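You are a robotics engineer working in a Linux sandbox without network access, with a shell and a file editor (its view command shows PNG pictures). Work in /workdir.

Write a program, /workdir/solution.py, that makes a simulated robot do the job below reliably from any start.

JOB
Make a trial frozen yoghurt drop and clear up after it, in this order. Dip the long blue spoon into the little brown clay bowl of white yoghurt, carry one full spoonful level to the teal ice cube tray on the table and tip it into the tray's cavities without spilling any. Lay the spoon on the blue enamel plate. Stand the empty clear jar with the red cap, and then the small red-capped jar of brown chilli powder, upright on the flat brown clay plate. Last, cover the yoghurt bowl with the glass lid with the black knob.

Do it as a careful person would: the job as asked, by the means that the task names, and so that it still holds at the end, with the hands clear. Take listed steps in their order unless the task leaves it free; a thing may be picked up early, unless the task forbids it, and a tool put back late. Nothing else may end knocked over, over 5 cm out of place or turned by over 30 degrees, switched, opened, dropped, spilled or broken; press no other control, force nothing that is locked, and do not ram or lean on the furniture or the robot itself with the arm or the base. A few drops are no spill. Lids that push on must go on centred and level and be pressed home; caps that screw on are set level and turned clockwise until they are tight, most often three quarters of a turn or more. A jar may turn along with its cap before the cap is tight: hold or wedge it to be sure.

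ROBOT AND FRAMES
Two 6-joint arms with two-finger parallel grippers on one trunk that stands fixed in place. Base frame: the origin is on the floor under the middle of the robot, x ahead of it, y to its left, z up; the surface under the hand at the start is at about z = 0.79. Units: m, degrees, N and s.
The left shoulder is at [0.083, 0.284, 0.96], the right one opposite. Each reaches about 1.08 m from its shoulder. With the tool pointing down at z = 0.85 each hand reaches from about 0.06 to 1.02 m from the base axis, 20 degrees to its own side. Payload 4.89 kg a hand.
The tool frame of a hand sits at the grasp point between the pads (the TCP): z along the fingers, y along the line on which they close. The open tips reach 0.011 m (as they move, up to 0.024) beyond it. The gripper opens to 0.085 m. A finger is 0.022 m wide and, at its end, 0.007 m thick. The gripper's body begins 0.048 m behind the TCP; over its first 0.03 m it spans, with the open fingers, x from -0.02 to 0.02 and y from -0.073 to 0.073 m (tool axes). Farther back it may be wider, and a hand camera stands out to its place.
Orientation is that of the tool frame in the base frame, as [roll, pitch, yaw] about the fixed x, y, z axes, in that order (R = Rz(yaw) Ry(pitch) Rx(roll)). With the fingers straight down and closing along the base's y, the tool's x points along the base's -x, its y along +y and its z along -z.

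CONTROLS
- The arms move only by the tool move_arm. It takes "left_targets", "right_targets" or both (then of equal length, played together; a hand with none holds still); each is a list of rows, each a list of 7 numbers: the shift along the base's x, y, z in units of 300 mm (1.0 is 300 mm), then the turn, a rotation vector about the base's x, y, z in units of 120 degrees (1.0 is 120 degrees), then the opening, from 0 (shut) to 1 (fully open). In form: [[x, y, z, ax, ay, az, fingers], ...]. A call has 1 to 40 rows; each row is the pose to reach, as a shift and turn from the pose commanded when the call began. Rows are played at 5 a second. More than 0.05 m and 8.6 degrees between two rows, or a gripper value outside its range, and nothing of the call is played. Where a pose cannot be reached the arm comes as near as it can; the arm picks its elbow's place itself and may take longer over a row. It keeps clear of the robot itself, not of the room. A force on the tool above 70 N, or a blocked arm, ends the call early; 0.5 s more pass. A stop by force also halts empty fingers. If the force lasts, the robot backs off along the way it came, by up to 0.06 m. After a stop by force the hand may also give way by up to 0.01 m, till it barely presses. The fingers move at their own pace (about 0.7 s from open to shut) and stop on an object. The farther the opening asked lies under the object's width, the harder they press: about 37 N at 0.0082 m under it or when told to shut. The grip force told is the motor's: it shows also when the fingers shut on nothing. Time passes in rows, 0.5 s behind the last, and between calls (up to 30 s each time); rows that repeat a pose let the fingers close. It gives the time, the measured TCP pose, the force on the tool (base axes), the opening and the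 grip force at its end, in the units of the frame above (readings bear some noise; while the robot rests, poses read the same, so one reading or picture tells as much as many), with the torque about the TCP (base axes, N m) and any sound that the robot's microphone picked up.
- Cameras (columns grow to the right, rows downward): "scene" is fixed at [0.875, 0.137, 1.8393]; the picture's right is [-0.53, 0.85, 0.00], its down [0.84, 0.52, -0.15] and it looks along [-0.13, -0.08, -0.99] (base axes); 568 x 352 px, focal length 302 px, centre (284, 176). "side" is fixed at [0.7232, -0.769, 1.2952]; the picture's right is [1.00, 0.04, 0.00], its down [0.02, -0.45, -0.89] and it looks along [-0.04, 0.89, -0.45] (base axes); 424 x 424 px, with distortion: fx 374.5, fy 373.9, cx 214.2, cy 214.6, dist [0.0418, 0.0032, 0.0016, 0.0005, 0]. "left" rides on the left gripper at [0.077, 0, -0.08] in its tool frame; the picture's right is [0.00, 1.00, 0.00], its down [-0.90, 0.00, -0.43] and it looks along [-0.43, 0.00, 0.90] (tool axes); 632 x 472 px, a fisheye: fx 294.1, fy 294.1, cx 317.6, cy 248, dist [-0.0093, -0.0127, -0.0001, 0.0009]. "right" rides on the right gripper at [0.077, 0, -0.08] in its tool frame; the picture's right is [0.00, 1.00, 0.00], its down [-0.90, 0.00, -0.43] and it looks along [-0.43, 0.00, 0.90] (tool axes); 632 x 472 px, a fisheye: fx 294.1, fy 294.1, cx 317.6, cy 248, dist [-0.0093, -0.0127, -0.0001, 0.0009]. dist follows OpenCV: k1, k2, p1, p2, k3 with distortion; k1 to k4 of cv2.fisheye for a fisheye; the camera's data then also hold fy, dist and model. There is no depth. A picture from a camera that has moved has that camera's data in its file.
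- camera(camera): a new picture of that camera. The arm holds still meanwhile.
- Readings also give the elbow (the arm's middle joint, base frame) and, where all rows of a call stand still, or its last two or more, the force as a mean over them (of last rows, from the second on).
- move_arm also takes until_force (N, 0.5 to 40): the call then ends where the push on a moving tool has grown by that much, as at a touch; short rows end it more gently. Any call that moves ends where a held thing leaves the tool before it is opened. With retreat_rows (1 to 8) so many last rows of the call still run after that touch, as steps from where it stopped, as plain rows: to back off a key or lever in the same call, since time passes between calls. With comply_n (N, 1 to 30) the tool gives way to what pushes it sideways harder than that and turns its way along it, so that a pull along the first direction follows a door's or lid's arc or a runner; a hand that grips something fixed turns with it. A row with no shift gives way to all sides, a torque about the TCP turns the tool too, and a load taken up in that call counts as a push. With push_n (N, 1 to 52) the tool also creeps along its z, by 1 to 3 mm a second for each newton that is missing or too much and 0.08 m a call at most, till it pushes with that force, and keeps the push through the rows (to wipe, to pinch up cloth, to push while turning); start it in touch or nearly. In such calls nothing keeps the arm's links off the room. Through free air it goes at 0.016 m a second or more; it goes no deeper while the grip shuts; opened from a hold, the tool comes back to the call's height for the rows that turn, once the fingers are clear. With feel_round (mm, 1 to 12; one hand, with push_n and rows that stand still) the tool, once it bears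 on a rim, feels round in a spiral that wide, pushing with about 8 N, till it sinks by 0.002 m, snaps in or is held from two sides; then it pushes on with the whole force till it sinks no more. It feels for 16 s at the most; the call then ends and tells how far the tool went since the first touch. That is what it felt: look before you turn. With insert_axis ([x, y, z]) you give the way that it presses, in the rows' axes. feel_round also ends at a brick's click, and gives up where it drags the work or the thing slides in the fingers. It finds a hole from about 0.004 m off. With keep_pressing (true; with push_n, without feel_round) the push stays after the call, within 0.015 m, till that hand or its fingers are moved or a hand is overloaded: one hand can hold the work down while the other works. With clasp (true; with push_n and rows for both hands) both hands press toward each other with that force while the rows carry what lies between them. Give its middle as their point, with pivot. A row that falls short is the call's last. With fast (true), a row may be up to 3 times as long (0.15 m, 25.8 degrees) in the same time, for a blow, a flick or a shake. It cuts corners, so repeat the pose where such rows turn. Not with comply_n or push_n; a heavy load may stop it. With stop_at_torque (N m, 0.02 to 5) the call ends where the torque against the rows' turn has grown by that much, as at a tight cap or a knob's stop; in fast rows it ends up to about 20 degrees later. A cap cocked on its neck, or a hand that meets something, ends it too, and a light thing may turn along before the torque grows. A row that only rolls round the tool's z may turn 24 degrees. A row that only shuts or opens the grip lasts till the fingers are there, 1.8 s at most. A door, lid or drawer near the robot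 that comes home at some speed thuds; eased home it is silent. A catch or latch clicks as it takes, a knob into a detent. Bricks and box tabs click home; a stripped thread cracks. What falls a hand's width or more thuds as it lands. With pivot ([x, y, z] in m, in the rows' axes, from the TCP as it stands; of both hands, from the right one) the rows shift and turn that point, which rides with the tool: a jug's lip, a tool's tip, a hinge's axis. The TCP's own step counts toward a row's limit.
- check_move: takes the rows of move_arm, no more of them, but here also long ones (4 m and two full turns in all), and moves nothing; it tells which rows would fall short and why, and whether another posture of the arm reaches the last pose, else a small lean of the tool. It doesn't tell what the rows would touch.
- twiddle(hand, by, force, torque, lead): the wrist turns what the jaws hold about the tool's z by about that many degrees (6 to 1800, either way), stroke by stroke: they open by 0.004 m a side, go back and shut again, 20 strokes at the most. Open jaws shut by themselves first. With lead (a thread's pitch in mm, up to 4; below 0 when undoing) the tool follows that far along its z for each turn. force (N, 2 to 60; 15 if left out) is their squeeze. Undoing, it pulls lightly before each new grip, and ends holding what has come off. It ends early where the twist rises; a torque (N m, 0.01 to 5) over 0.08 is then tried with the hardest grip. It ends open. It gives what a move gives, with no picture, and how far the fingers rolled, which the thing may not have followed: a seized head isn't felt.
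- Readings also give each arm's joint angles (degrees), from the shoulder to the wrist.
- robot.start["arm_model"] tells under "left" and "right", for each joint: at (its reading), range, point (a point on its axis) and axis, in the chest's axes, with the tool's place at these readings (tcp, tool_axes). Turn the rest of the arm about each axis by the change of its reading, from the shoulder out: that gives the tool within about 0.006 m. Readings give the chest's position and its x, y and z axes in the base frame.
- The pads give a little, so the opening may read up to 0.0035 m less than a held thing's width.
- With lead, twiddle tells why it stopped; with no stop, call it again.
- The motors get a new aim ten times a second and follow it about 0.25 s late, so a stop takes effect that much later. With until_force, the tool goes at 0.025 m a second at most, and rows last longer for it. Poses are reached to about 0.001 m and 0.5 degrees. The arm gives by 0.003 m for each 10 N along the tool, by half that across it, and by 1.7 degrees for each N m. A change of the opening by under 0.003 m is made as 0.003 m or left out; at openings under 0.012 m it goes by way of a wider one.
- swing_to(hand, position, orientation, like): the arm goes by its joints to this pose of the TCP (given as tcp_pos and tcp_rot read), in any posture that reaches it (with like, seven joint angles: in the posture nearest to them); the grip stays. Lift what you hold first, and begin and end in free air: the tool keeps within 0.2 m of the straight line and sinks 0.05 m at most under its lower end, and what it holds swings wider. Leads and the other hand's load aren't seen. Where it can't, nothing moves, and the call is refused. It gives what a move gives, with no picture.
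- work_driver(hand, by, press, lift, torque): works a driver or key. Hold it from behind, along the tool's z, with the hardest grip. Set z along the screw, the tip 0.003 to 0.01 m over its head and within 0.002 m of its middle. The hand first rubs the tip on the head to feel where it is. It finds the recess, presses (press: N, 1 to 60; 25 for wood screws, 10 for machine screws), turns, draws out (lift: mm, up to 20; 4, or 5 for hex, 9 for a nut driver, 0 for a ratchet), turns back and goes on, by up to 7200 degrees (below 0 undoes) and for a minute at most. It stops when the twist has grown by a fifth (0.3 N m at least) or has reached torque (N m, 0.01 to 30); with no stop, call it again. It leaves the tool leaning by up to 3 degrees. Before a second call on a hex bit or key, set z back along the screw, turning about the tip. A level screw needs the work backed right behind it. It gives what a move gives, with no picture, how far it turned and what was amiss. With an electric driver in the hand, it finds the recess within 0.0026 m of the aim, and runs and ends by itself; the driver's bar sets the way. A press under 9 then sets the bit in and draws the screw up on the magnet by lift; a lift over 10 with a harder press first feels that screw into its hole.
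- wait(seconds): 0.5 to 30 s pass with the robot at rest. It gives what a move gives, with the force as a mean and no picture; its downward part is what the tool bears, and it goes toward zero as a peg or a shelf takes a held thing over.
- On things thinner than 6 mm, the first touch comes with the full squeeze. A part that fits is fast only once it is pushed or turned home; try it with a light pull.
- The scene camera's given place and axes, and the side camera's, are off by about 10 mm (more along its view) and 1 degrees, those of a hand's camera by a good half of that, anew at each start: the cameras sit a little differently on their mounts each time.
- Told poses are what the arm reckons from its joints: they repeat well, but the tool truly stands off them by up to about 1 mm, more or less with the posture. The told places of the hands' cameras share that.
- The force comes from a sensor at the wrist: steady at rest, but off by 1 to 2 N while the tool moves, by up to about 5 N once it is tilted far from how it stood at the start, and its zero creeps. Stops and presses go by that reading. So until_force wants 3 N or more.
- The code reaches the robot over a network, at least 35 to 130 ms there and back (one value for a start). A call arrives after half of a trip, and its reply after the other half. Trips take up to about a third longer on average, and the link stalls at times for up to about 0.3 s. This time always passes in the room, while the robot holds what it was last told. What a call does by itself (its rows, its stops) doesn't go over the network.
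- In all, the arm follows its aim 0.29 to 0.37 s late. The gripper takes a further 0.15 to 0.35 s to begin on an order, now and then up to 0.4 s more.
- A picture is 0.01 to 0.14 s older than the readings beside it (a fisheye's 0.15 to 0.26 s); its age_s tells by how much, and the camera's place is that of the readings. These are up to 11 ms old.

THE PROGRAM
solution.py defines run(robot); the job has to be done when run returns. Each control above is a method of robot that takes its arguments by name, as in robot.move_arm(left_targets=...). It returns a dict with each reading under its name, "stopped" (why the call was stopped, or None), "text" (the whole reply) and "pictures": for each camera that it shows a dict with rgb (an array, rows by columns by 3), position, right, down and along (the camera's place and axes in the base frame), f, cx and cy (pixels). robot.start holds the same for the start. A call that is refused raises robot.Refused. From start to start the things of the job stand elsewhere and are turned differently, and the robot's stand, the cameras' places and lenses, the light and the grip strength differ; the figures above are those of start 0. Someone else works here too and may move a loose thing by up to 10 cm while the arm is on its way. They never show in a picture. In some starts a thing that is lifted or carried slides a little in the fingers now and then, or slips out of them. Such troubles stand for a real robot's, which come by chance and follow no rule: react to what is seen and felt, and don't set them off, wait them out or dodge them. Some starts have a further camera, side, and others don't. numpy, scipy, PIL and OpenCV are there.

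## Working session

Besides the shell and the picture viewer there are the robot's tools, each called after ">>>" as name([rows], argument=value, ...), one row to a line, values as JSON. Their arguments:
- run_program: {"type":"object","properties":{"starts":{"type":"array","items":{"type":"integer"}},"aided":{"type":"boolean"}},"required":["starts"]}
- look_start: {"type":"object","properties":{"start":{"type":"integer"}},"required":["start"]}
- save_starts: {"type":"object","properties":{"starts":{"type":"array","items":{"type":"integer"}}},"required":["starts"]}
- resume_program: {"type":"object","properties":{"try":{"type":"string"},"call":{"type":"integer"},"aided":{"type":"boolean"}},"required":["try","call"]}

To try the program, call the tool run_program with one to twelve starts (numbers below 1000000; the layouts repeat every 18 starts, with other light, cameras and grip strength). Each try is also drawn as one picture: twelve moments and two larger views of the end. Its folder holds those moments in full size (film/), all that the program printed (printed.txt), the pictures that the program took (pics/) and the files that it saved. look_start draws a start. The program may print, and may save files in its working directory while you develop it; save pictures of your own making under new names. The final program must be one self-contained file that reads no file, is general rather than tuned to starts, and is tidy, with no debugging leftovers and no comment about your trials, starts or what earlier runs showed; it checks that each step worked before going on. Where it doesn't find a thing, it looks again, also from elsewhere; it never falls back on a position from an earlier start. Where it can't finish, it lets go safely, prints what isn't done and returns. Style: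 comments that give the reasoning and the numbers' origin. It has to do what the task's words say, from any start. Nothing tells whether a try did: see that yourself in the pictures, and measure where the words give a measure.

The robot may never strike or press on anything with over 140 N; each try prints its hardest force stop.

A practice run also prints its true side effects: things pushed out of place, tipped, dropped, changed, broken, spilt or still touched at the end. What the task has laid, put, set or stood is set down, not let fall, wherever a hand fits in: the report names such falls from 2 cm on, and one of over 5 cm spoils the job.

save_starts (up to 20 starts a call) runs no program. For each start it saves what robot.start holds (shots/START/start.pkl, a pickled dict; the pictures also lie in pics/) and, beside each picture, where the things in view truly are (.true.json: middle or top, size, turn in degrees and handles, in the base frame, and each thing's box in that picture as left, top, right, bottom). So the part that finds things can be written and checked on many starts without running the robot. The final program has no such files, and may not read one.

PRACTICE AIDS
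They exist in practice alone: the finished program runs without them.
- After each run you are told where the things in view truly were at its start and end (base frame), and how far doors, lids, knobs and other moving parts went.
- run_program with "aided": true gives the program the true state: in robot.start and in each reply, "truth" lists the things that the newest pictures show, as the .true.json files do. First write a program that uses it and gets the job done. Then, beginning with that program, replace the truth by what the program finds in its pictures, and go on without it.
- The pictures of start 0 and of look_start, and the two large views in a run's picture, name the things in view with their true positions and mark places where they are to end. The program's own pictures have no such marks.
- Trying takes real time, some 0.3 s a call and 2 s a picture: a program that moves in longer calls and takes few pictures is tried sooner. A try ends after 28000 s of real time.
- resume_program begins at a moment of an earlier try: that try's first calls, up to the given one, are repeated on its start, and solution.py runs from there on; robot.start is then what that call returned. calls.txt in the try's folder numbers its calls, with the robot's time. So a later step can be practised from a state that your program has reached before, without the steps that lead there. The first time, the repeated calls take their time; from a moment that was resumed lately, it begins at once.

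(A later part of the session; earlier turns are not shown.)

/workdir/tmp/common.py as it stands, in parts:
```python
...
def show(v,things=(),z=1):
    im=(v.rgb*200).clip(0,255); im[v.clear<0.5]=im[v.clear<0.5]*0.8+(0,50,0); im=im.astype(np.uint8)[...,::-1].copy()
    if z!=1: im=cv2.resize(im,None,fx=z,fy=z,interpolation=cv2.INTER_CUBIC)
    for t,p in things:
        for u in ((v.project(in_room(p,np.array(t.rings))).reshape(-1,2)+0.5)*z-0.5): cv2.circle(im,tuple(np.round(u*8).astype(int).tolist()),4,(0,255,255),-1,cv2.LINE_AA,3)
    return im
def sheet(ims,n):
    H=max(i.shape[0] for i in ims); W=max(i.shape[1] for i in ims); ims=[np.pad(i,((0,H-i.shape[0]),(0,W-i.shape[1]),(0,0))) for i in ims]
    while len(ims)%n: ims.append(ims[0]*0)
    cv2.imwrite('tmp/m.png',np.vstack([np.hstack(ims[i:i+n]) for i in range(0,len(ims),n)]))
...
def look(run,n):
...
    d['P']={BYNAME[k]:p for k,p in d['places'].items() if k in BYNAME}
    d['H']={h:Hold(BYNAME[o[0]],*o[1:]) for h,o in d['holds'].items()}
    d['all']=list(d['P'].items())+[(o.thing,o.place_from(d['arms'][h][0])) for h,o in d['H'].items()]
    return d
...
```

```bash
cd /workdir; cat dev/d_job.py; cat dev/z_debug.py dev/z_dry.py
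```

```text
# ------------------------------------------------- picking up, setting down

class Handler(Rig):
    """Takes things and sets them down."""

    def best_pose(self, hand, poses, hold, ignore, cost=0.0):
        """Of several poses to grip or release in, the one with the most room and reach to spare."""
        poses, grip = unwound(hand, poses), hold.thing.grip
        stages = [poses, raised(poses, LIFT), backed(poses)]
        room = np.min([self.clearance(hand, stage, None, grip.opening, (hold.thing, *ignore))
                       for stage in stages], 0)
        spare = np.min([solve_arm(hand, stage)[0] for stage in stages], 0)
        twist = abs(poses[:, 3] - bearing(poses[:, :3] - ARM_BASE[hand]))
        # A millimetre of room counts like a degree of joint travel, until there is plenty of each.
        merit = 1000 * np.minimum(room, 0.025) + np.minimum(spare, 15) - 0.05 * twist - cost
        merit[room < TIGHT] = -np.inf
        return poses[merit.argmax()] if np.isfinite(merit.max()) else None

    def grips(self, thing, place, hands=HANDS):
        """The possible ways (hand, hold) to take a thing from a place, the best first."""
        turns = [0] if thing.grip.flat else np.arange(0, 360, 10)
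        hands = sorted(hands, key=lambda hand: abs(length(place[:3] - ARM_BASE[hand]) - 0.6))
        for lean, hand in itertools.product(thing.grip.leans, hands):
            holds = [Hold(thing, thing.grip.point, turn, lean) for turn in turns]
            pose = self.best_pose(hand, [hold.pose_for(place) for hold in holds], holds[0], ())
            if pose is not None:
                yield hand, Hold(thing, thing.grip.point, wrap(pose[3] - place[3]), lean)

    def release_pose(self, hand, hold, spots, support=None):
        """The best pose that brings the held thing to one of the spots (places, costs)."""
        places, cost = spots
        poses = hold.pose_for(places)
        room = self.clearance(hand, poses, hold, hold.thing.grip.width, [support])
        cost = np.where(room > 0, cost - 1000 * np.minimum(room, 0.01), np.inf)
        return self.best_pose(hand, poses, hold, [support], cost)

    def pick(self, thing, serves):
        """Pick the thing up, if possible so that serves(hand, hold). Gives the hand."""
        for _ in range(4):
            self.find(thing)
            place = self.places[thing]
            options = list(self.grips(thing, place))
            if not options:
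                raise Trouble(f'no hand can get at the {thing.name}')
            hand, hold = next((option for option in options if serves(*option)), options[0])
            self.rest(OTHER[hand])
            self.opening[hand] = thing.grip.opening
            self.travel(hand, backed(hold.pose_for(place)))
            if self.has_stayed(thing, 0.012) and self.close_on(hand, hold):
                self.go(hand, raised(self.pose(hand), LIFT), step=0.012)
                return hand
        raise Trouble(f'the {thing.name} could not be gripped')

    def close_on(self, hand, hold):
        """From the stand-off: go in, make sure the thing is between the pads, and shut them."""
        thing, grip = hold.thing, hold.thing.grip
        if not grip.flat:
            hold.turn = wrap(self.pose(hand)[3] - self.places[thing][3])
        pose = hold.pose_for(self.places[thing])
        self.go(hand, backed(pose, 0.055))
        blocked = self.feel(hand, raised(pose, 0.005) if grip.flat else pose, step=0.005)
        if not blocked and self.has_stayed(thing, 0.008):
            if grip.flat:
                # The handle is 7 mm thin, so the tips go right down to the table,
                # and back by what they grow in shutting plus half a millimetre.
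                self.feel(hand, raised(pose, -0.01), step=0.0015)
                growth = fingertip(grip.width) - fingertip(grip.opening)
                self.go(hand, np.r_[pose[:2], self.pose(hand)[2] + growth + 0.0003, pose[3:]])
            self.set_fingers(hand, 0)
            if abs(self.width(hand) - grip.width) < 0.007:
                self.holds[hand] = hold
                del self.places[thing]
                return True
            self.set_fingers(hand, grip.opening)
        self.go(hand, backed(pose), step=0.015)
        return False

    def put(self, hand, spots, support=None):
        """Set the held thing down at one of spots(), on the support if there is one."""
        hold, outset = self.holds[hand], self.pose(hand)
        for _ in range(4):
            pose = self.release_pose(hand, hold, spots(), support)
            if pose is None:
                raise Trouble(f'there is no place in reach for the {hold.thing.name}')
            self.travel(hand, raised(pose, LIFT), step=0.025, turn=5)
            if support is None:
                break
            before = self.places[support]
            if hold.thing is LID:       # its glass mirrors the lights, so look under it
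                self.watch(hand, pose, raised(before, 0.025), (14, 17, 20))
            if self.has_stayed(support, 0.008):
                break
            if self.places[support] is before:
                self.rest(OTHER[hand])
                self.travel(hand, outset, step=0.025, turn=5)
                self.find(support)
        else:
            raise Trouble(f'the {support.name} does not stay in place')
        self.go(hand, raised(pose, 0.025))
        if not (self.feel(hand, raised(pose, 0.008), step=0.004) or self.feel(hand, raised(pose, -0.015), 0.0015)):
            self.go(hand, raised(pose, LIFT), step=0.012)
            raise Trouble(f'nothing was felt under the {hold.thing.name}')
        self.let_go(hand)

    def let_go(self, hand):
        hold, pose = self.holds.pop(hand), self.pose(hand)
        self.set_fingers(hand, hold.thing.grip.opening)
        self.places[hold.thing] = hold.place_from(pose) * (1, 1, 1, 1, 0)
        self.go(hand, backed(pose), step=0.015)

    def free_spots(self, thing, near):
        """Open places on the cloth, in every heading, the nearest to a point first."""
        points = grid(WORK_AREA, TABLE, 0.025).reshape(-1, 3)
        size = length(thing.footprint()).max()
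        room = np.min([distance_to(other, place, points) for other, place in self.places.items()]
                      + [[self.on_cloth(point) - size for point in points]], 0)
        points = points[room > min(size, 0.04) + 0.035]
        for point in points[np.argsort(length(points[:, :2] - near[:2]))]:
            yield np.array([[*point, heading, 0] for heading in range(0, 360, 20)]), 0.0

    def fetch(self, thing, serves):
        """Get the thing into a hand so that serves(hand, hold), and give that hand.
        Where one arm can't reach both ends, the thing changes hands by way of the table."""
        for _ in range(3):
            hand = next((h for h, hold in self.holds.items() if hold.thing is thing), None) or self.pick(thing, serves)
            hold = self.holds[hand]
            if serves(hand, hold):
                return hand
            takers = [(h, lean) for h in HANDS for lean in thing.grip.leans
                      if serves(h, Hold(thing, thing.grip.point, 0, lean))]
            if not takers:
                break
            # Aim well inside the taker's reach, on its line to where the thing is now.
            base, here = ARM_BASE[takers[0][0]], self.pose(hand)[:3]
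            for spots in itertools.islice(self.free_spots(thing, base + 0.8 * toward(bearing(here - base))), 80):
                pose = self.release_pose(hand, hold, spots)
                if pose is not None and any((h, other.lean) in takers
                                            for h, other in self.grips(thing, hold.place_from(pose))):
                    self.put(hand, lambda: spots)
                    break
            else:
                break
        raise Trouble(f'the {thing.name} cannot be brought where it is needed')


# ----------------------------------------------------------------- the job

SPOON_TIP = (0.1385, 0, 0)      # the front edge of the spoon's underside
SPOON_LIP = (0.1385, 0, 0.006)  # the edge that the yoghurt runs off
# The scoop, one row each: the tip's distance past the bowl's middle, its height over the table,
# and the spoon's downward slope. The tip follows the bowl's floor 3 mm above it, as flat as the
# handle over the near rim allows. It then rises briskly, as yoghurt drains off a slow spoon.
SCOOP = np.array([(-0.005, 0.047, 31), (-0.005, 0.032, 31), (-0.005, 0.02, 31), (-0.003, 0.011, 29.5),
                  (0.008, 0.009, 26), (0.022, 0.0095, 22), (0.034, 0.014, 17), (0.042, 0.021, 12.5),
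                  (0.042, 0.055, 5), (0.04, 0.068, 0), (0.04, 0.068, 0)])
FULL_SPOON = 0.028              # rim under yoghurt: 0.04 m goes with a heaped 21 ml
CAVITY_PITCH = 0.0353
PLATE_FLOOR = 0.007
JAR_GAP = 0.009


class Job(Handler):
    """The steps of the job; each ends with a check and may be called again after trouble."""

    def __init__(self, robot):
        super().__init__(robot)
        self.loaded = self.tipped = False

    # The yoghurt drop

    def scoop_rows(self, hold, heading):
        centre = self.places[BOWL][:3]
        places = [[*(centre + along * toward(heading) + (0, 0, z)), heading, -slope] for along, z, slope in SCOOP]
        return hold.pose_for(np.array(places), SPOON_TIP)

    def scoop_heading(self, hand, hold):
        """Preferably across the table, so that the other hand sees the spoon from the side."""
        for heading in sorted(range(-180, 180, 10), key=lambda h: abs(wrap(h - 70 * INWARD[hand]))):
            if self.clearance(hand, self.scoop_rows(hold, heading), hold, SPOON.grip.width, [BOWL]).min() > 0.012:
                return heading
        return None

    def tipping_rows(self, hold, along, heading, steepest):
        """Tip the spoon about its lip, which sinks to 11 mm above the tray's middle line."""
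        tray = self.places[TRAY]
        x, y, z = tray[:3] + along * toward(wrap(2 * tray[3]) / 2)
        places = [[x, y, z + max(0.043, 0.07 - 0.001 * slope), heading, -slope]
                  for slope in np.linspace(0, steepest, 16)]
        return hold.pose_for(np.array(places), SPOON_LIP)

    def tipping_plan(self, hand, hold):
        """Thick yoghurt only leaves a nearly upright spoon, so take the steepest tip in reach.
        It runs off both corners of the lip: set aslant over a crossing of the tray's ribs,
        each corner is over the middle of a cavity and far from the tray's edge."""
        def cost(plan):
            along, heading, steepest = plan
            swing = abs(wrap(heading - 70 * INWARD[hand]))      # from the scoop's heading
            return 200 * abs(along) + abs((heading - self.places[TRAY][3]) % 90 - 45) - 4 * steepest + 0.15 * swing

        crossings = CAVITY_PITCH * np.arange(-2.5, 3)
        for plan in sorted(itertools.product(crossings, range(-180, 180, 5), (88, 84, 80)), key=cost):
            rows = self.tipping_rows(hold, *plan)
            if (solve_arm(hand, np.vstack([rows, raised(rows[-1], 0.02)]))[0].min() > 5
                    and self.clearance(hand, rows, hold, SPOON.grip.width, [TRAY]).min() > ROOM):
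                return plan
        return None

    def can_make_drop(self, hand, hold):
        return self.scoop_heading(hand, hold) is not None and self.tipping_plan(hand, hold) is not None

    def watch_spoon(self, hand, rows):
        spoon = self.holds[hand].place_from(self.pose(hand))
        self.watch(hand, rows, np.r_[in_room(spoon, (0.1, 0, 0)), spoon[3:]], (30, 38, 46, 24))

    def measure_spoon(self, hand):
        """Measure how the spoon really sits in the fingers: it may have slid or sagged."""
        hold, pose = self.holds[hand], self.pose(hand)

        def held(numbers):
            return Hold(SPOON, (numbers[0], 0, hold.point[2]), 0, numbers[1])

        fits = []
        for slide, sag in itertools.product((0, -0.015, 0.015), (0, 6, -6, 12, 18)):
            fits.append(fit(SPOON, [self.views[h] for h in HANDS], lambda n: held(n).place_from(pose),
                            (hold.point[0] + slide, hold.lean + sag)))
            if fits[-1][1] > CONVINCING:
                break
        numbers, quality = max(fits, key=lambda item: item[1])
        if quality < LIKELY:
            raise Trouble('the spoon is not seen in the hand')
        self.holds[hand] = held(numbers)

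    def spoon_load(self, hand):
        return covered_length(self.views[OTHER[hand]], self.holds[hand].place_from(self.pose(hand)))

    def scoop(self, hand):
        for _ in range(4):
            heading = self.scoop_heading(hand, self.holds[hand])
            if heading is None:
                raise Trouble('the spoon cannot get into the bowl')
            rows = self.scoop_rows(self.holds[hand], heading)
            if length(self.pose(hand)[:3] - rows[-1, :3]) > 0.02:
                self.rest(OTHER[hand])
            self.travel(hand, rows[-1], step=0.03, turn=6)
            self.watch_spoon(hand, rows)
            if not self.has_stayed(BOWL, 0.012):
                self.find(BOWL)
                continue
            self.measure_spoon(hand)
            self.go(hand, self.scoop_rows(self.holds[hand], heading)[0], step=0.02)
            if not self.has_stayed(BOWL, 0.004):
                self.go(hand, rows[-1], step=0.02)
                continue
            self.measure_spoon(hand)
            self.play({hand: self.scoop_rows(self.holds[hand], heading)}, fast=True)
            self.glance(TRAY)
            self.measure_spoon(hand)
            if self.spoon_load(hand) >= FULL_SPOON:
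                return
        raise Trouble('the spoon does not come up full')

    def carry_and_tip(self, hand):
        for _ in range(4):
            plan = self.tipping_plan(hand, self.holds[hand])
            if plan is None:
                raise Trouble('the spoon cannot be tipped over the tray')
            rows = self.tipping_rows(self.holds[hand], *plan)
            try:
                self.travel(hand, rows[0], step=0.025, turn=5)
            except NoWay:
                self.rest(OTHER[hand])
                self.travel(hand, rows[0], step=0.025, turn=5)
            self.watch_spoon(hand, rows)
            if not self.has_stayed(TRAY, 0.012):
                self.find(TRAY)
                continue
            self.measure_spoon(hand)
            rows = self.tipping_rows(self.holds[hand], *plan)
            # Let it run off, then jog the last bead off the lip.
            down, up = rows[-1], raised(rows[-1], 0.02)
            self.tipped = True
            self.play({hand: [*rows, *[down] * 5, up, up, down, down, up, up, down, down]})
            self.play({hand: rows[::-1]})
            self.glance(TRAY)
            self.measure_spoon(hand)
            if self.spoon_load(hand) < 0.008:
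                return
        raise Trouble('the yoghurt does not leave the spoon')

    def make_drop(self):
        if not self.holds:
            self.loaded = False
        hand = self.fetch(SPOON, self.can_make_drop)
        if not self.loaded:
            self.find(BOWL, TRAY)
            self.scoop(hand)
            self.loaded = True
        self.carry_and_tip(hand)
        self.loaded = False

    # Clearing up

    def bring(self, thing, spots, support):
        self.find(support)
        hand = self.fetch(thing, lambda h, hold: self.release_pose(h, hold, spots(), support) is not None)
        self.rest(OTHER[hand])
        self.put(hand, spots, support)

    def spoon_spots(self):
        """The spoon is longer than the plate is wide: its bowl goes inside, its handle
        over the rim. Drawn back by 0.04 m, its centre of mass is over the plate's middle."""
        options = list(itertools.product((0.04, 0.05, 0.06, 0.075), range(0, 360, 5)))
        centre = self.places[BLUE_PLATE][:3] + (0, 0, 0.02)
        places = np.array([[*(centre - back * toward(heading)), heading, 0] for back, heading in options])
        # The handle's end should stay out from under the lid that is to come.
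        to_bowl = length((places[:, :3] - 0.14 * toward(places[:, 3]) - self.places[BOWL][:3])[:, :2])
        return places, 1000 * (length(places[:, :3] - centre) + 2 * np.maximum(0.135 - to_bowl, 0))

    def lay_spoon(self):
        self.bring(SPOON, self.spoon_spots, BLUE_PLATE)
        self.glance(SPOON)

    def jar_spots(self, jar):
        """Both jars stand in a row through the plate's flat middle, the empty one on the far side."""
        centre = self.places[CLAY_PLATE][:3] + (0, 0, PLATE_FLOOR)
        if jar is EMPTY_JAR:
            base = min(ARM_BASE.values(), key=lambda point: length(point - centre))
            points = [centre + (0.025 + JAR_GAP / 2) * toward(bearing(centre - base))]
        else:
            points = np.r_[self.places[EMPTY_JAR][:2], centre[2]] + circle(0.034 + 0.025 + JAR_GAP, 0)[::3]
            points = points[np.argsort(length(points - centre))[:7]]
        places = np.array([[*point, heading, 0] for point in points for heading in range(0, 360, 10)])
        return places, 2000 * length(places[:, :3] - centre)

    def stand_jar(self, jar):
        self.bring(jar, lambda: self.jar_spots(jar), CLAY_PLATE)
        self.find(jar, CLAY_PLATE)
        if length(self.places[jar][:2] - self.places[CLAY_PLATE][:2]) > 0.055:
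            raise Trouble(f'the {jar.name} is not on the flat of the plate')

    def lid_spots(self):
        """The bowl's rim goes 11 mm up into the lid's dome."""
        centre = self.places[BOWL][:3] + (0, 0, 0.03)
        return np.array([[*centre, heading, 0] for heading in range(0, 360, 10)]), 0.0

    def cover_bowl(self):
        self.bring(LID, self.lid_spots, BOWL)
        self.find(LID)
        if length(self.places[LID][:2] - self.places[BOWL][:2]) > 0.012:
            raise Trouble('the lid is off the middle of the bowl')

    def clear_hands(self):
        for hand in HANDS:
            self.rest(hand)

    # When something goes wrong

    def recover(self):
        """Lift empty hands clear of the table and open them."""
        for hand in HANDS:
            with contextlib.suppress(Trouble):
                if hand not in self.holds:
                    self.go(hand, raised(self.pose(hand), 0.05 * (self.pose(hand)[2] < TABLE + 0.2)), step=0.015)
                    self.set_fingers(hand, FULL_OPENING)

    def attempt(self, name, step, tries=3):
        for _ in range(tries):
            try:
                step()
                return True
            except Trouble as trouble:
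                print(f'Trouble while trying to {name}: {trouble}.')
                self.recover()
        return False


def run(robot):
    job = Job(robot)
    steps = [('find the things', job.survey),
             ('tip a spoonful of yoghurt into the tray', job.make_drop),
             ('lay the spoon on the enamel plate', job.lay_spoon),
             ('stand the empty jar on the clay plate', lambda: job.stand_jar(EMPTY_JAR)),
             ('stand the chilli jar on the clay plate', lambda: job.stand_jar(CHILLI_JAR)),
             ('cover the bowl with the lid', job.cover_bowl),
             ('take the hands away', job.clear_hands)]
    for done, (name, step) in enumerate(steps):
        if not job.attempt(name, step):
            print('Not done: ' + '; '.join(name for name, _ in steps[done:]) + '.')
            return
    print('The job is done.')


# ======== development logging (not part of the final program)
import pickle, time
np.set_printoptions(suppress=True, linewidth=200, precision=4)
_NAMES={SPOON:'enamel spoon',BOWL:'nut bowl',TRAY:'ice cube tray',BLUE_PLATE:'enamel plate',CLAY_PLATE:'clay plate',EMPTY_JAR:'small jar',CHILLI_JAR:'chilli powder jar',LID:'slow cooker lid'}
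import builtins
_LOG=open('log.txt','w')
def print(*a):
    builtins.print(*a,file=_LOG,flush=True)
    if str(a[0])[:3] in ('Tro','Not','The'): builtins.print(*a)
_L={}; _T={}; _N=[0]; _P={}; _Q=[]
class _Spy:
    def __init__(s,r): s.r=r; s.start=r.start; s.Refused=r.Refused
    def wait(s,**k): return s.r.wait(**k)
    def move_arm(s,**k):
        l=s.r.move_arm(**k)
        for h in HANDS:
            if h+'_targets' in k: print('  t',l['time'],h,len(k[h+'_targets']),l[h+'_tcp_pos'],l[h+'_tcp_rot'],'F',l[h+'_force'],'T',l[h+'_torque'],'w',l[h+'_gripper_width'],l[h+'_finger_force'],(l['stopped'] or '')[:150],*[x for x in l['text'].split('\n') if x.split(':')[0] not in l or 'sound' in x])
        return l
    def camera(s,camera):
        l=s.r.camera(camera=camera); _P[camera]=l['pictures'][camera]
        for t in l.get('truth') or []: _T[t['name']]=t
        return l
def _wrap(cls,name,after=None):
    f=getattr(cls,name)
    def g(self,*a,**k):
        if not after: print(name,*[x.name if isinstance(x,Thing) else x for x in a if isinstance(x,(Thing,str))])
        r=f(self,*a,**k)
        if after: after(self,r,*a)
        return r
    setattr(cls,name,g)
def _looked(self,r,*a):
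    _N[0]+=1; print(' look',_N[0])
    if SAVE: pickle.dump(dict(pics={c:_P[c] for c in self.views},arms={h:(self.pose(h),self.width(h)) for h in HANDS},truth=dict(_T),mounts=self.mounts,cloth=self.cloth,time=self.reading['time'],
        places={t.name:p for t,p in self.places.items()},holds={h:(o.thing.name,o.point,o.turn,o.lean) for h,o in self.holds.items()}),open('v%03d.pkl'%_N[0],'wb'))
_fit=fit
def fit(*a,**k):
    r=_fit(*a,**k); _Q.append(round(float(r[1]),2)); return r
def _rec(self,r,th,*a):
    if 'jar' in th.name and r and len(_Q)==1 and length(self.places[th][:2]-_L.get(th,0))<0.002: return _Q.clear()
    if r: _L[th]=self.places[th][:2]
    t=_T.get(_NAMES[th]); p=self.places.get(th)
    print('   see',th.name,r,p,_Q,'' if t is None or p is None else 'err %s yaw %.1f tilt %s z %s'%((1000*(p[:2]-t['centre'][:2])).round(1),wrap(2*(p[3]-t['yaw']))/2,t['tilt'],t['foot_top_z'])); _Q.clear()
def _ms(self,r,h):
    t=_T.get('enamel spoon'); print('   held',self.holds[h].point,self.holds[h].lean,self.holds[h].place_from(self.pose(h)),_Q,t and (t['centre'],t['yaw'],t['tilt'],t['foot_top_z'])); _Q.clear()
_wrap(Rig,'look',_looked); _wrap(Rig,'recognise',_rec); _wrap(Job,'measure_spoon',_ms); _wrap(Job,'spoon_load',lambda s,r,h:print('   load',r))
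for _n in ('pick','put','close_on','let_go','fetch'): _wrap(Handler,_n)
for _n in ('scoop','carry_and_tip','watch'): _wrap(Job,_n)
_wrap(Rig,'survey',lambda s,r:print('mounts',s.mounts,'cloth',s.cloth.min(0),s.cloth.max(0)))
SAVE=True
_run=run
def run(robot):
    _run(_Spy(robot))
    T=robot.camera(camera='scene').get('truth') or []
    for t in T: print(t)
    builtins.print('tilts',{t['name']:t['tilt'] for t in T if t['tilt']})

# dry mode: the spoon stays out of the yoghurt
SCOOP[:,1]+=0.075
Job.spoon_load=lambda s,h: 0 if s.tipped else 0.04
```

```bash
cd /workdir; cat tmp/common.py tmp/r.py tmp/s.py tmp/v.py tmp/z.py tmp/mock.py; ls runs; ls runs/023* | head -30
```

```text
exec(open('dev/a_model.py').read()); exec(open('dev/b_vision.py').read())
import pickle,json,glob,time
np.set_printoptions(suppress=True,linewidth=200,precision=4)
NAMES={SPOON:'enamel spoon',BOWL:'nut bowl',TRAY:'ice cube tray',BLUE_PLATE:'enamel plate',CLAY_PLATE:'clay plate',EMPTY_JAR:'small jar',CHILLI_JAR:'chilli powder jar',LID:'slow cooker lid'}
def pose_of(l,h):
    R=Rotation.from_euler('xyz',l[h+'_tcp_rot'],degrees=True).as_matrix()
    return np.array([*l[h+'_tcp_pos'],bearing(R[:,1])-90,np.degrees(np.arctan2(-R[2,0],-R[2,2]))])
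def arms_of(l): return {h:(pose_of(l,h),l[h+'_gripper_width']) for h in HANDS}
def load(f):
    r,l=pickle.load(open(f,'rb')); c=list(r['pictures'])[0]; return View(c,r['pictures'][c],np.zeros(6),arms_of(l))
def start(i):
    st=pickle.load(open(f'shots/{i}/start.pkl','rb')); T={}
    for c in ('scene','left','right','side'): T.update({t['name']:t for t in json.load(open(f'shots/{i}/pics/000_{c}.true.json'))['things']})
    return [View(c,st['pictures'][c],np.zeros(6),arms_of(st)) for c in('scene','left','right')],T
def show(v,things=(),z=1):
    im=(v.rgb*200).clip(0,255); im[v.clear<0.5]=im[v.clear<0.5]*0.8+(0,50,0); im=im.astype(np.uint8)[...,::-1].copy()
    if z!=1: im=cv2.resize(im,None,fx=z,fy=z,interpolation=cv2.INTER_CUBIC)
    for t,p in things:
        for u in ((v.project(in_room(p,np.array(t.rings))).reshape(-1,2)+0.5)*z-0.5): cv2.circle(im,tuple(np.round(u*8).astype(int).tolist()),4,(0,255,255),-1,cv2.LINE_AA,3)
    return im
def sheet(ims,n):
    H=max(i.shape[0] for i in ims); W=max(i.shape[1] for i in ims); ims=[np.pad(i,((0,H-i.shape[0]),(0,W-i.shape[1]),(0,0))) for i in ims]
    while len(ims)%n: ims.append(ims[0]*0)
    cv2.imwrite('tmp/m.png',np.vstack([np.hstack(ims[i:i+n]) for i in range(0,len(ims),n)]))
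BYNAME={t.name:t for t in THINGS}
def look(run,n):
    d=pickle.load(open((glob.glob(f'runs/{run}/v{n:03d}.pkl') or glob.glob(f'runs/{run}*/v{n:03d}.pkl'))[0],'rb'))
    M=d['mounts'] if n>5 else look(run,6)['mounts']; d['views']={c:View(c,p,M[c],d['arms']) for c,p in d['pics'].items()}
    d['P']={BYNAME[k]:p for k,p in d['places'].items() if k in BYNAME}
    d['H']={h:Hold(BYNAME[o[0]],*o[1:]) for h,o in d['holds'].items()}
    d['all']=list(d['P'].items())+[(o.thing,o.place_from(d['arms'][h][0])) for h,o in d['H'].items()]
    return d
Thing.__repr__=lambda s:s.name
# replay recognise on saved looks, with the known place true or displaced (as after a shift)
exec(open('tmp/common.py').read()); exec(open('dev/c_motion.py').read()); exec(open('dev/d_job.py').read())
import sys,collections,types
def rig(d):
    j=Job(types.SimpleNamespace(start={})); j.views=d['views']; j.holds=d['H']; j.places=dict(d['P']); j.cloth=d['cloth']; j.pose=lambda h:d['arms'][h][0]; j.width=lambda h:d['arms'][h][1]; return j
if __name__=='__main__' and len(sys.argv)>2 and sys.argv[0].endswith('r.py'):
  g=np.random.default_rng(0); C=collections.defaultdict(collections.Counter)
  for run in sorted(sum([glob.glob(f'runs/{a}*') for a in sys.argv[1].split(',')],[])):
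    for n in eval(sys.argv[2]):
        try: d=look(run[5:]+'/',n)
        except IndexError: break
        for th in THINGS:
            t=d['truth'][NAMES[th]]; p=np.array([*t['centre'][:2],t['foot_top_z'][0],t['yaw'],0])
            if th in [o.thing for o in d['H'].values()] or t['tilt']>4: continue
            for moved in (0,1):
                j=rig(d); j.places[th]=shifted(p,moved*g.uniform(0.02,0.1)*toward(g.uniform(0,360))); ok=j.recognise(th); e=length(j.places[th][:2]-p[:2])
                k='unseen' if not ok else 'ok' if e<0.007 else 'WRONG'; C[th.name][k+str(moved)]+=1
                if k=='WRONG': print(run[5:],n,th.name,moved,round(e,3),end=' | ')
  print()
  for k,c in C.items(): print(k,dict(sorted(c.items())))
# summary of events in runs: true moves of unheld things, misses and large errors
import pickle,glob,sys,re,numpy as np
N={'spoon':'enamel spoon','empty jar':'small jar','chilli jar':'chilli powder jar','glass lid':'slow cooker lid'}
for run in sorted(glob.glob(f'runs/{sys.argv[1]}*')):
    out=[]; last={}; ph=set()
    for f in sorted(glob.glob(run+'/v*.pkl')):
        d=pickle.load(open(f,'rb')); held={N[o[0]] for o in d['holds'].values()}
        for k,t in d['truth'].items():
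            c=np.array(t['centre'])
            if k in last and k not in held|ph and 'cap' not in k and abs(c-last[k]).max()>0.003: out.append(f"MOVED@{int(f[-7:-4])} {k} {(1000*(c-last[k])).round().astype(int).tolist()} t{t['tilt']}")
            last[k]=c
        ph=held
    n=0
    for l in open(run+'/log.txt'):
        if l.startswith(' look'): n=int(l.split()[1])
        m=re.match(r'\s+see (.*?) (True|False)',l)
        if m:
            e=re.search(r'err \[(.*?)\]',l); e=np.hypot(*map(float,e[1].split())) if e else 0
            if m[2]=='False' or e>4.5: out.append(f"{n}:{m[1]} {'unseen' if m[2]=='False' else round(e)}")
        if l.startswith('   load'): out.append(f'{n}:load {float(l.split()[1]):.3f}')
        if l.startswith(('Trouble','Not','NOTE')): out.append(f'{n}:'+l.strip())
    print(run[5:],'; '.join(out))
exec(open('tmp/common.py').read())
import sys
ims=[]
for a in sys.argv[2:]:
    n,c=a.split(':'); d=look(sys.argv[1],int(n))
    for k in c.lower():
        v=d['views'][{'l':'left','r':'right','s':'scene'}[k]]; ims.append(show(v,d['all']) if c.islower() else np.ascontiguousarray(d['pics'][v.camera]['rgb'][...,::-1]).astype(np.uint8))
sheet(ims,2 if len(ims)<5 else 3)
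# zoom: z.py run thing half n:cam ...
exec(open('tmp/common.py').read())
import sys
ims=[]
for a in sys.argv[4:]:
    n,c=a.split(':'); d=look(sys.argv[1],int(n))
    try: pt=np.array(eval(sys.argv[2]),float)
    except Exception: pt=raised(dict(d['all'])[eval(sys.argv[2])],0.03)[:3]
    for k in c:
        v=d['views'][{'l':'left','r':'right','s':'scene'}[k]]; u=v.project(pt); r=float(sys.argv[3])*v.focal[0]/length(pt-v.position); z=300/r
        ims.append(cv2.warpAffine(np.ascontiguousarray(d['pics'][v.camera]['rgb'][...,::-1]).astype(np.uint8),np.array([[z,0,300-z*u[0]],[0,z,300-z*u[1]]]),(600,600),flags=cv2.INTER_CUBIC))
sheet(ims,min(3,len(ims)))
exec(open('tmp/common.py').read()); exec(open('dev/c_motion.py').read()); exec(open('dev/d_job.py').read())
import sys
class Fake:
    class Refused(Exception): pass
    def __init__(s,i,seed):
        st=pickle.load(open(f'shots/{i}/start.pkl','rb')); s.S,T=start(i); s.l={k:v for k,v in st.items() if k!='pictures'}; s.start=dict(s.l); s.t=0
        s.T={th:np.array([*T[n]['centre'][:2],TABLE,T[n]['yaw'] if not th.is_round or th is LID else 0,0]) for th,n in NAMES.items()}; s.cloth=find_cloth(s.S[0]); s.note=''
        if seed:
            g=np.random.default_rng(seed*100+i); th=THINGS[g.integers(8)]
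            for _ in range(200):
                p=shifted(s.T[th],g.uniform(0.04,0.1)*toward(g.uniform(0,360))); F=in_room(p,th.footprint())
                if min(distance_to(o,q,F).min() for o,q in s.T.items() if o is not th)>0.01 and min(cv2.pointPolygonTest(s.cloth,(float(f[0]),float(f[1])),True) for f in F)>0.02:
                    s.note=f'{th.name} by {(p-s.T[th])[:2].round(2)}'; s.T[th]=p; break
    def wait(s,seconds): s.t+=seconds+0.6; s.l['stopped']=None; return dict(s.l)
    def move_arm(s,**k):
        s.l['stopped']=None; n=0
        for h in HANDS:
            if h+'_targets' not in k: continue
            r=np.array(k[h+'_targets']); n=len(r); assert n<=40
            f=3 if k.get('fast') else 1
            assert length(np.diff(np.vstack([[0,0,0],r[:,:3]]),axis=0)).max()*0.3<=0.05*f,'step'
            Rs=Rotation.from_rotvec(np.vstack([[0,0,0],r[:,3:6]])*120,degrees=True); assert np.degrees((Rs[1:]*Rs[:-1].inv()).magnitude()).max()<=8.6*f,'turn'
            s.l[h+'_tcp_pos']=list(np.array(s.l[h+'_tcp_pos'])+0.3*r[-1,:3]); s.l[h+'_tcp_rot']=(Rs[-1]*Rotation.from_euler('xyz',s.l[h+'_tcp_rot'],degrees=True)).as_euler('xyz',degrees=True)
            p=pose_of(s.l,h); assert solve_arm(h,p)[0]>-3,('reach',p)
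            if r[-1,6]>0: s.l[h+'_gripper_width']=r[-1,6]*0.085
            elif h not in s.job.holds: s.l[h+'_gripper_width']=min([t for t in THINGS if t.grip],key=lambda t:length(in_room(s.T[t],t.grip.point)-p[:3])).grip.width; s.log.append(f'{h[0]}+{p.round(2)[[0,1,3,4]].tolist()}')
            if h in s.job.holds:
                o=s.job.holds[h]; s.T[o.thing]=o.place_from(p)
                if 'until_force' in k and n>8: s.l['stopped']='touch'; s.l[h+'_tcp_pos'][2]+=0.015; s.T[o.thing][2]+=0.015; s.log.append(f'{h[0]}-{p.round(2)[[0,1,3]].tolist()}')
        s.t+=0.2*n+0.7; return dict(s.l)
RealJob=Job
class Job(RealJob):
    def __init__(s,r): super().__init__(r); r.job=s; r.log=[]
    def look(s,c=None): s.reading=s.robot.wait(0.8); return []
    def survey(s):
        for p in s.CALIBRATION+(s.REST,): s.both_to(p); s.look()
        s.cloth=s.robot.cloth; s.find(*THINGS)
    def recognise(s,t,*a): s.places[t]=s.robot.T[t].copy(); return True
    def route(s,h,g):
        try: return super().route(h,g)
        except NoWay:
            if len(sys.argv)>4:
                P=np.array([s.pose(h),unwound(h,g)]); o=s.swept(OTHER[h],s.pose(OTHER[h])); print('\nNOWAY',h,P,s.clearance(h,P,s.holds.get(h),s.width(h)),s.clearance(h,P,s.holds.get(h),s.width(h),avoid=o),solve_arm(h,P)[0])
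                P[:,2]=max(1.0,P[:,2].max()); L=line(*P); print(s.clearance(h,L,s.holds.get(h),s.width(h),avoid=o).round(3),solve_arm(h,L)[0].round())
            raise
    def measure_spoon(s,h): pass
    def spoon_load(s,h): return 0 if s.tipped else 0.04
    def tray_has_yoghurt(s,*a): return True
    def spoon_is_on_plate(s,*a): return True
    def carry_and_tip(s,h): s.robot.log.append(f'dip {s.pose(h)[3]:.0f} tip {np.round(s.tipping_plan(h,s.holds[h]),3).tolist()}'); super().carry_and_tip(h)
for seed in eval(sys.argv[1]):
  for i in eval(sys.argv[2]):
    r=Fake(i,seed); t=time.process_time(); print(seed,i,r.note,end=' '); run(r); print('    sim %.0f cpu %.0f'%(r.t,time.process_time()-t),*(r.log if len(sys.argv)>3 else [len(r.log)]),flush=True)
002_start0
003_start0
004_start0
005_start0
006_start0
007_start0
008_start0
009_start0
010_start0
011_start0
012_start0
013_start0
014_start0
015_start0
016_start0
017_start0
018_start0
019_start0
020_start0
021_start0
021_start1
021_start2
021_start4
022_start0
022_start1
023_start2
023_start3
023_start4
023_start5
023_start6
023_start7
runs/023_start2:
calls.txt
film
film.png
log.txt
pics
printed.txt
solution.py
v001.pkl
v002.pkl
v003.pkl
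v004.pkl
v005.pkl
v006.pkl
v007.pkl
v008.pkl
v009.pkl
v010.pkl
v011.pkl
v012.pkl
v013.pkl
v014.pkl
v015.pkl
v016.pkl
v017.pkl
v018.pkl
v019.pkl
v020.pkl
v021.pkl
v022.pkl
```

```bash
cd /workdir; python tmp/s.py 023; grep -n "let_go\|look\|see spoon\|put\|pick" runs/023_start2/log.txt | cut -c1-150 | head -70; df -h /workdir | tail -1; du -sh runs
```

```text
023_start2 MOVED@33 slow cooker lid [-40, -66, 0] t0; 10:yoghurt bowl 5; 17:enamel plate 5; 18:spoon unseen; 37:yoghurt bowl 6
023_start3 18:spoon unseen; 35:yoghurt bowl 8
023_start4 18:spoon unseen; 35:yoghurt bowl 6
023_start5 18:spoon unseen; 29:empty jar unseen; 35:yoghurt bowl 9; 36:yoghurt bowl 6
023_start6 MOVED@33 slow cooker lid [55, -16, 0] t0; 18:spoon unseen; 29:empty jar unseen; 33:chilli jar 9; 34:chilli jar 9; 35:chilli jar 9; 36:chilli jar 9; 37:chilli jar 9; 37:yoghurt bowl 8; 38:chilli jar 9
023_start7 35:yoghurt bowl 7
3: look 1
6: look 2
9: look 3
12: look 4
15: look 5
16: look 6
21:   see spoon True [  0.6801  -0.1017   0.79   172.0444   0.    ] [1.0] err [ 3.1 -1.7] yaw 0.0 tilt 0 z [0.79, 0.797]
27:pick spoon
28: look 7
29:   see spoon True [  0.6801  -0.1016   0.79   172.0011   0.    ] [1.0] err [ 3.1 -1.6] yaw 0.0 tilt 0 z [0.79, 0.797]
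31: look 8
32:   see spoon True [  0.6771  -0.1009   0.79   172.0195   0.    ] [0.92] err [ 0.1 -0.9] yaw 0.0 tilt 0 z [0.79, 0.797]
36: look 9
37:   see spoon True [  0.6778  -0.1014   0.79   172.0018   0.    ] [0.91] err [ 0.8 -1.4] yaw 0.0 tilt 0 z [0.79, 0.797]
42: look 10
49: look 11
53: look 12
57: look 13
64: look 14
69: look 15
72: look 16
76:put left enamel plate
78: look 17
83:let_go left
86: look 18
87:   see spoon False [  0.9382  -0.0238   0.8119 -24.9      0.    ] [0.0] err [0.2 1.2] yaw 0.1 tilt 1 z [0.81, 0.819]
88: look 19
91:pick empty jar
92: look 20
94: look 21
98: look 22
102:put left clay plate
104: look 23
109:let_go left
112: look 24
115: look 25
118:pick chilli jar
119: look 26
121: look 27
127: look 28
131:put left clay plate
133: look 29
139:let_go left
142: look 30
145: look 31
148:pick glass lid
149: look 32
152: look 33
156: look 34
160: look 35
165: look 36
169:put right yoghurt bowl
173: look 37
177:let_go right
180: look 38
/dev/vda        252G  3.3G   78G   5% /
1.8G	runs
```

```bash
cd /workdir; cat > tmp/t6.py <<'E'
exec(open('tmp/common.py').read())
ims=[]
for s in (2,3,5):
    d=look(f'023_start{s}',18)
    for c in ('scene','left','right'):
        v=d['views'][c]; ims.append(show(v,d['all']))
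sheet(ims,3)
E
python tmp/t6.py
```

```text
(no output)
```

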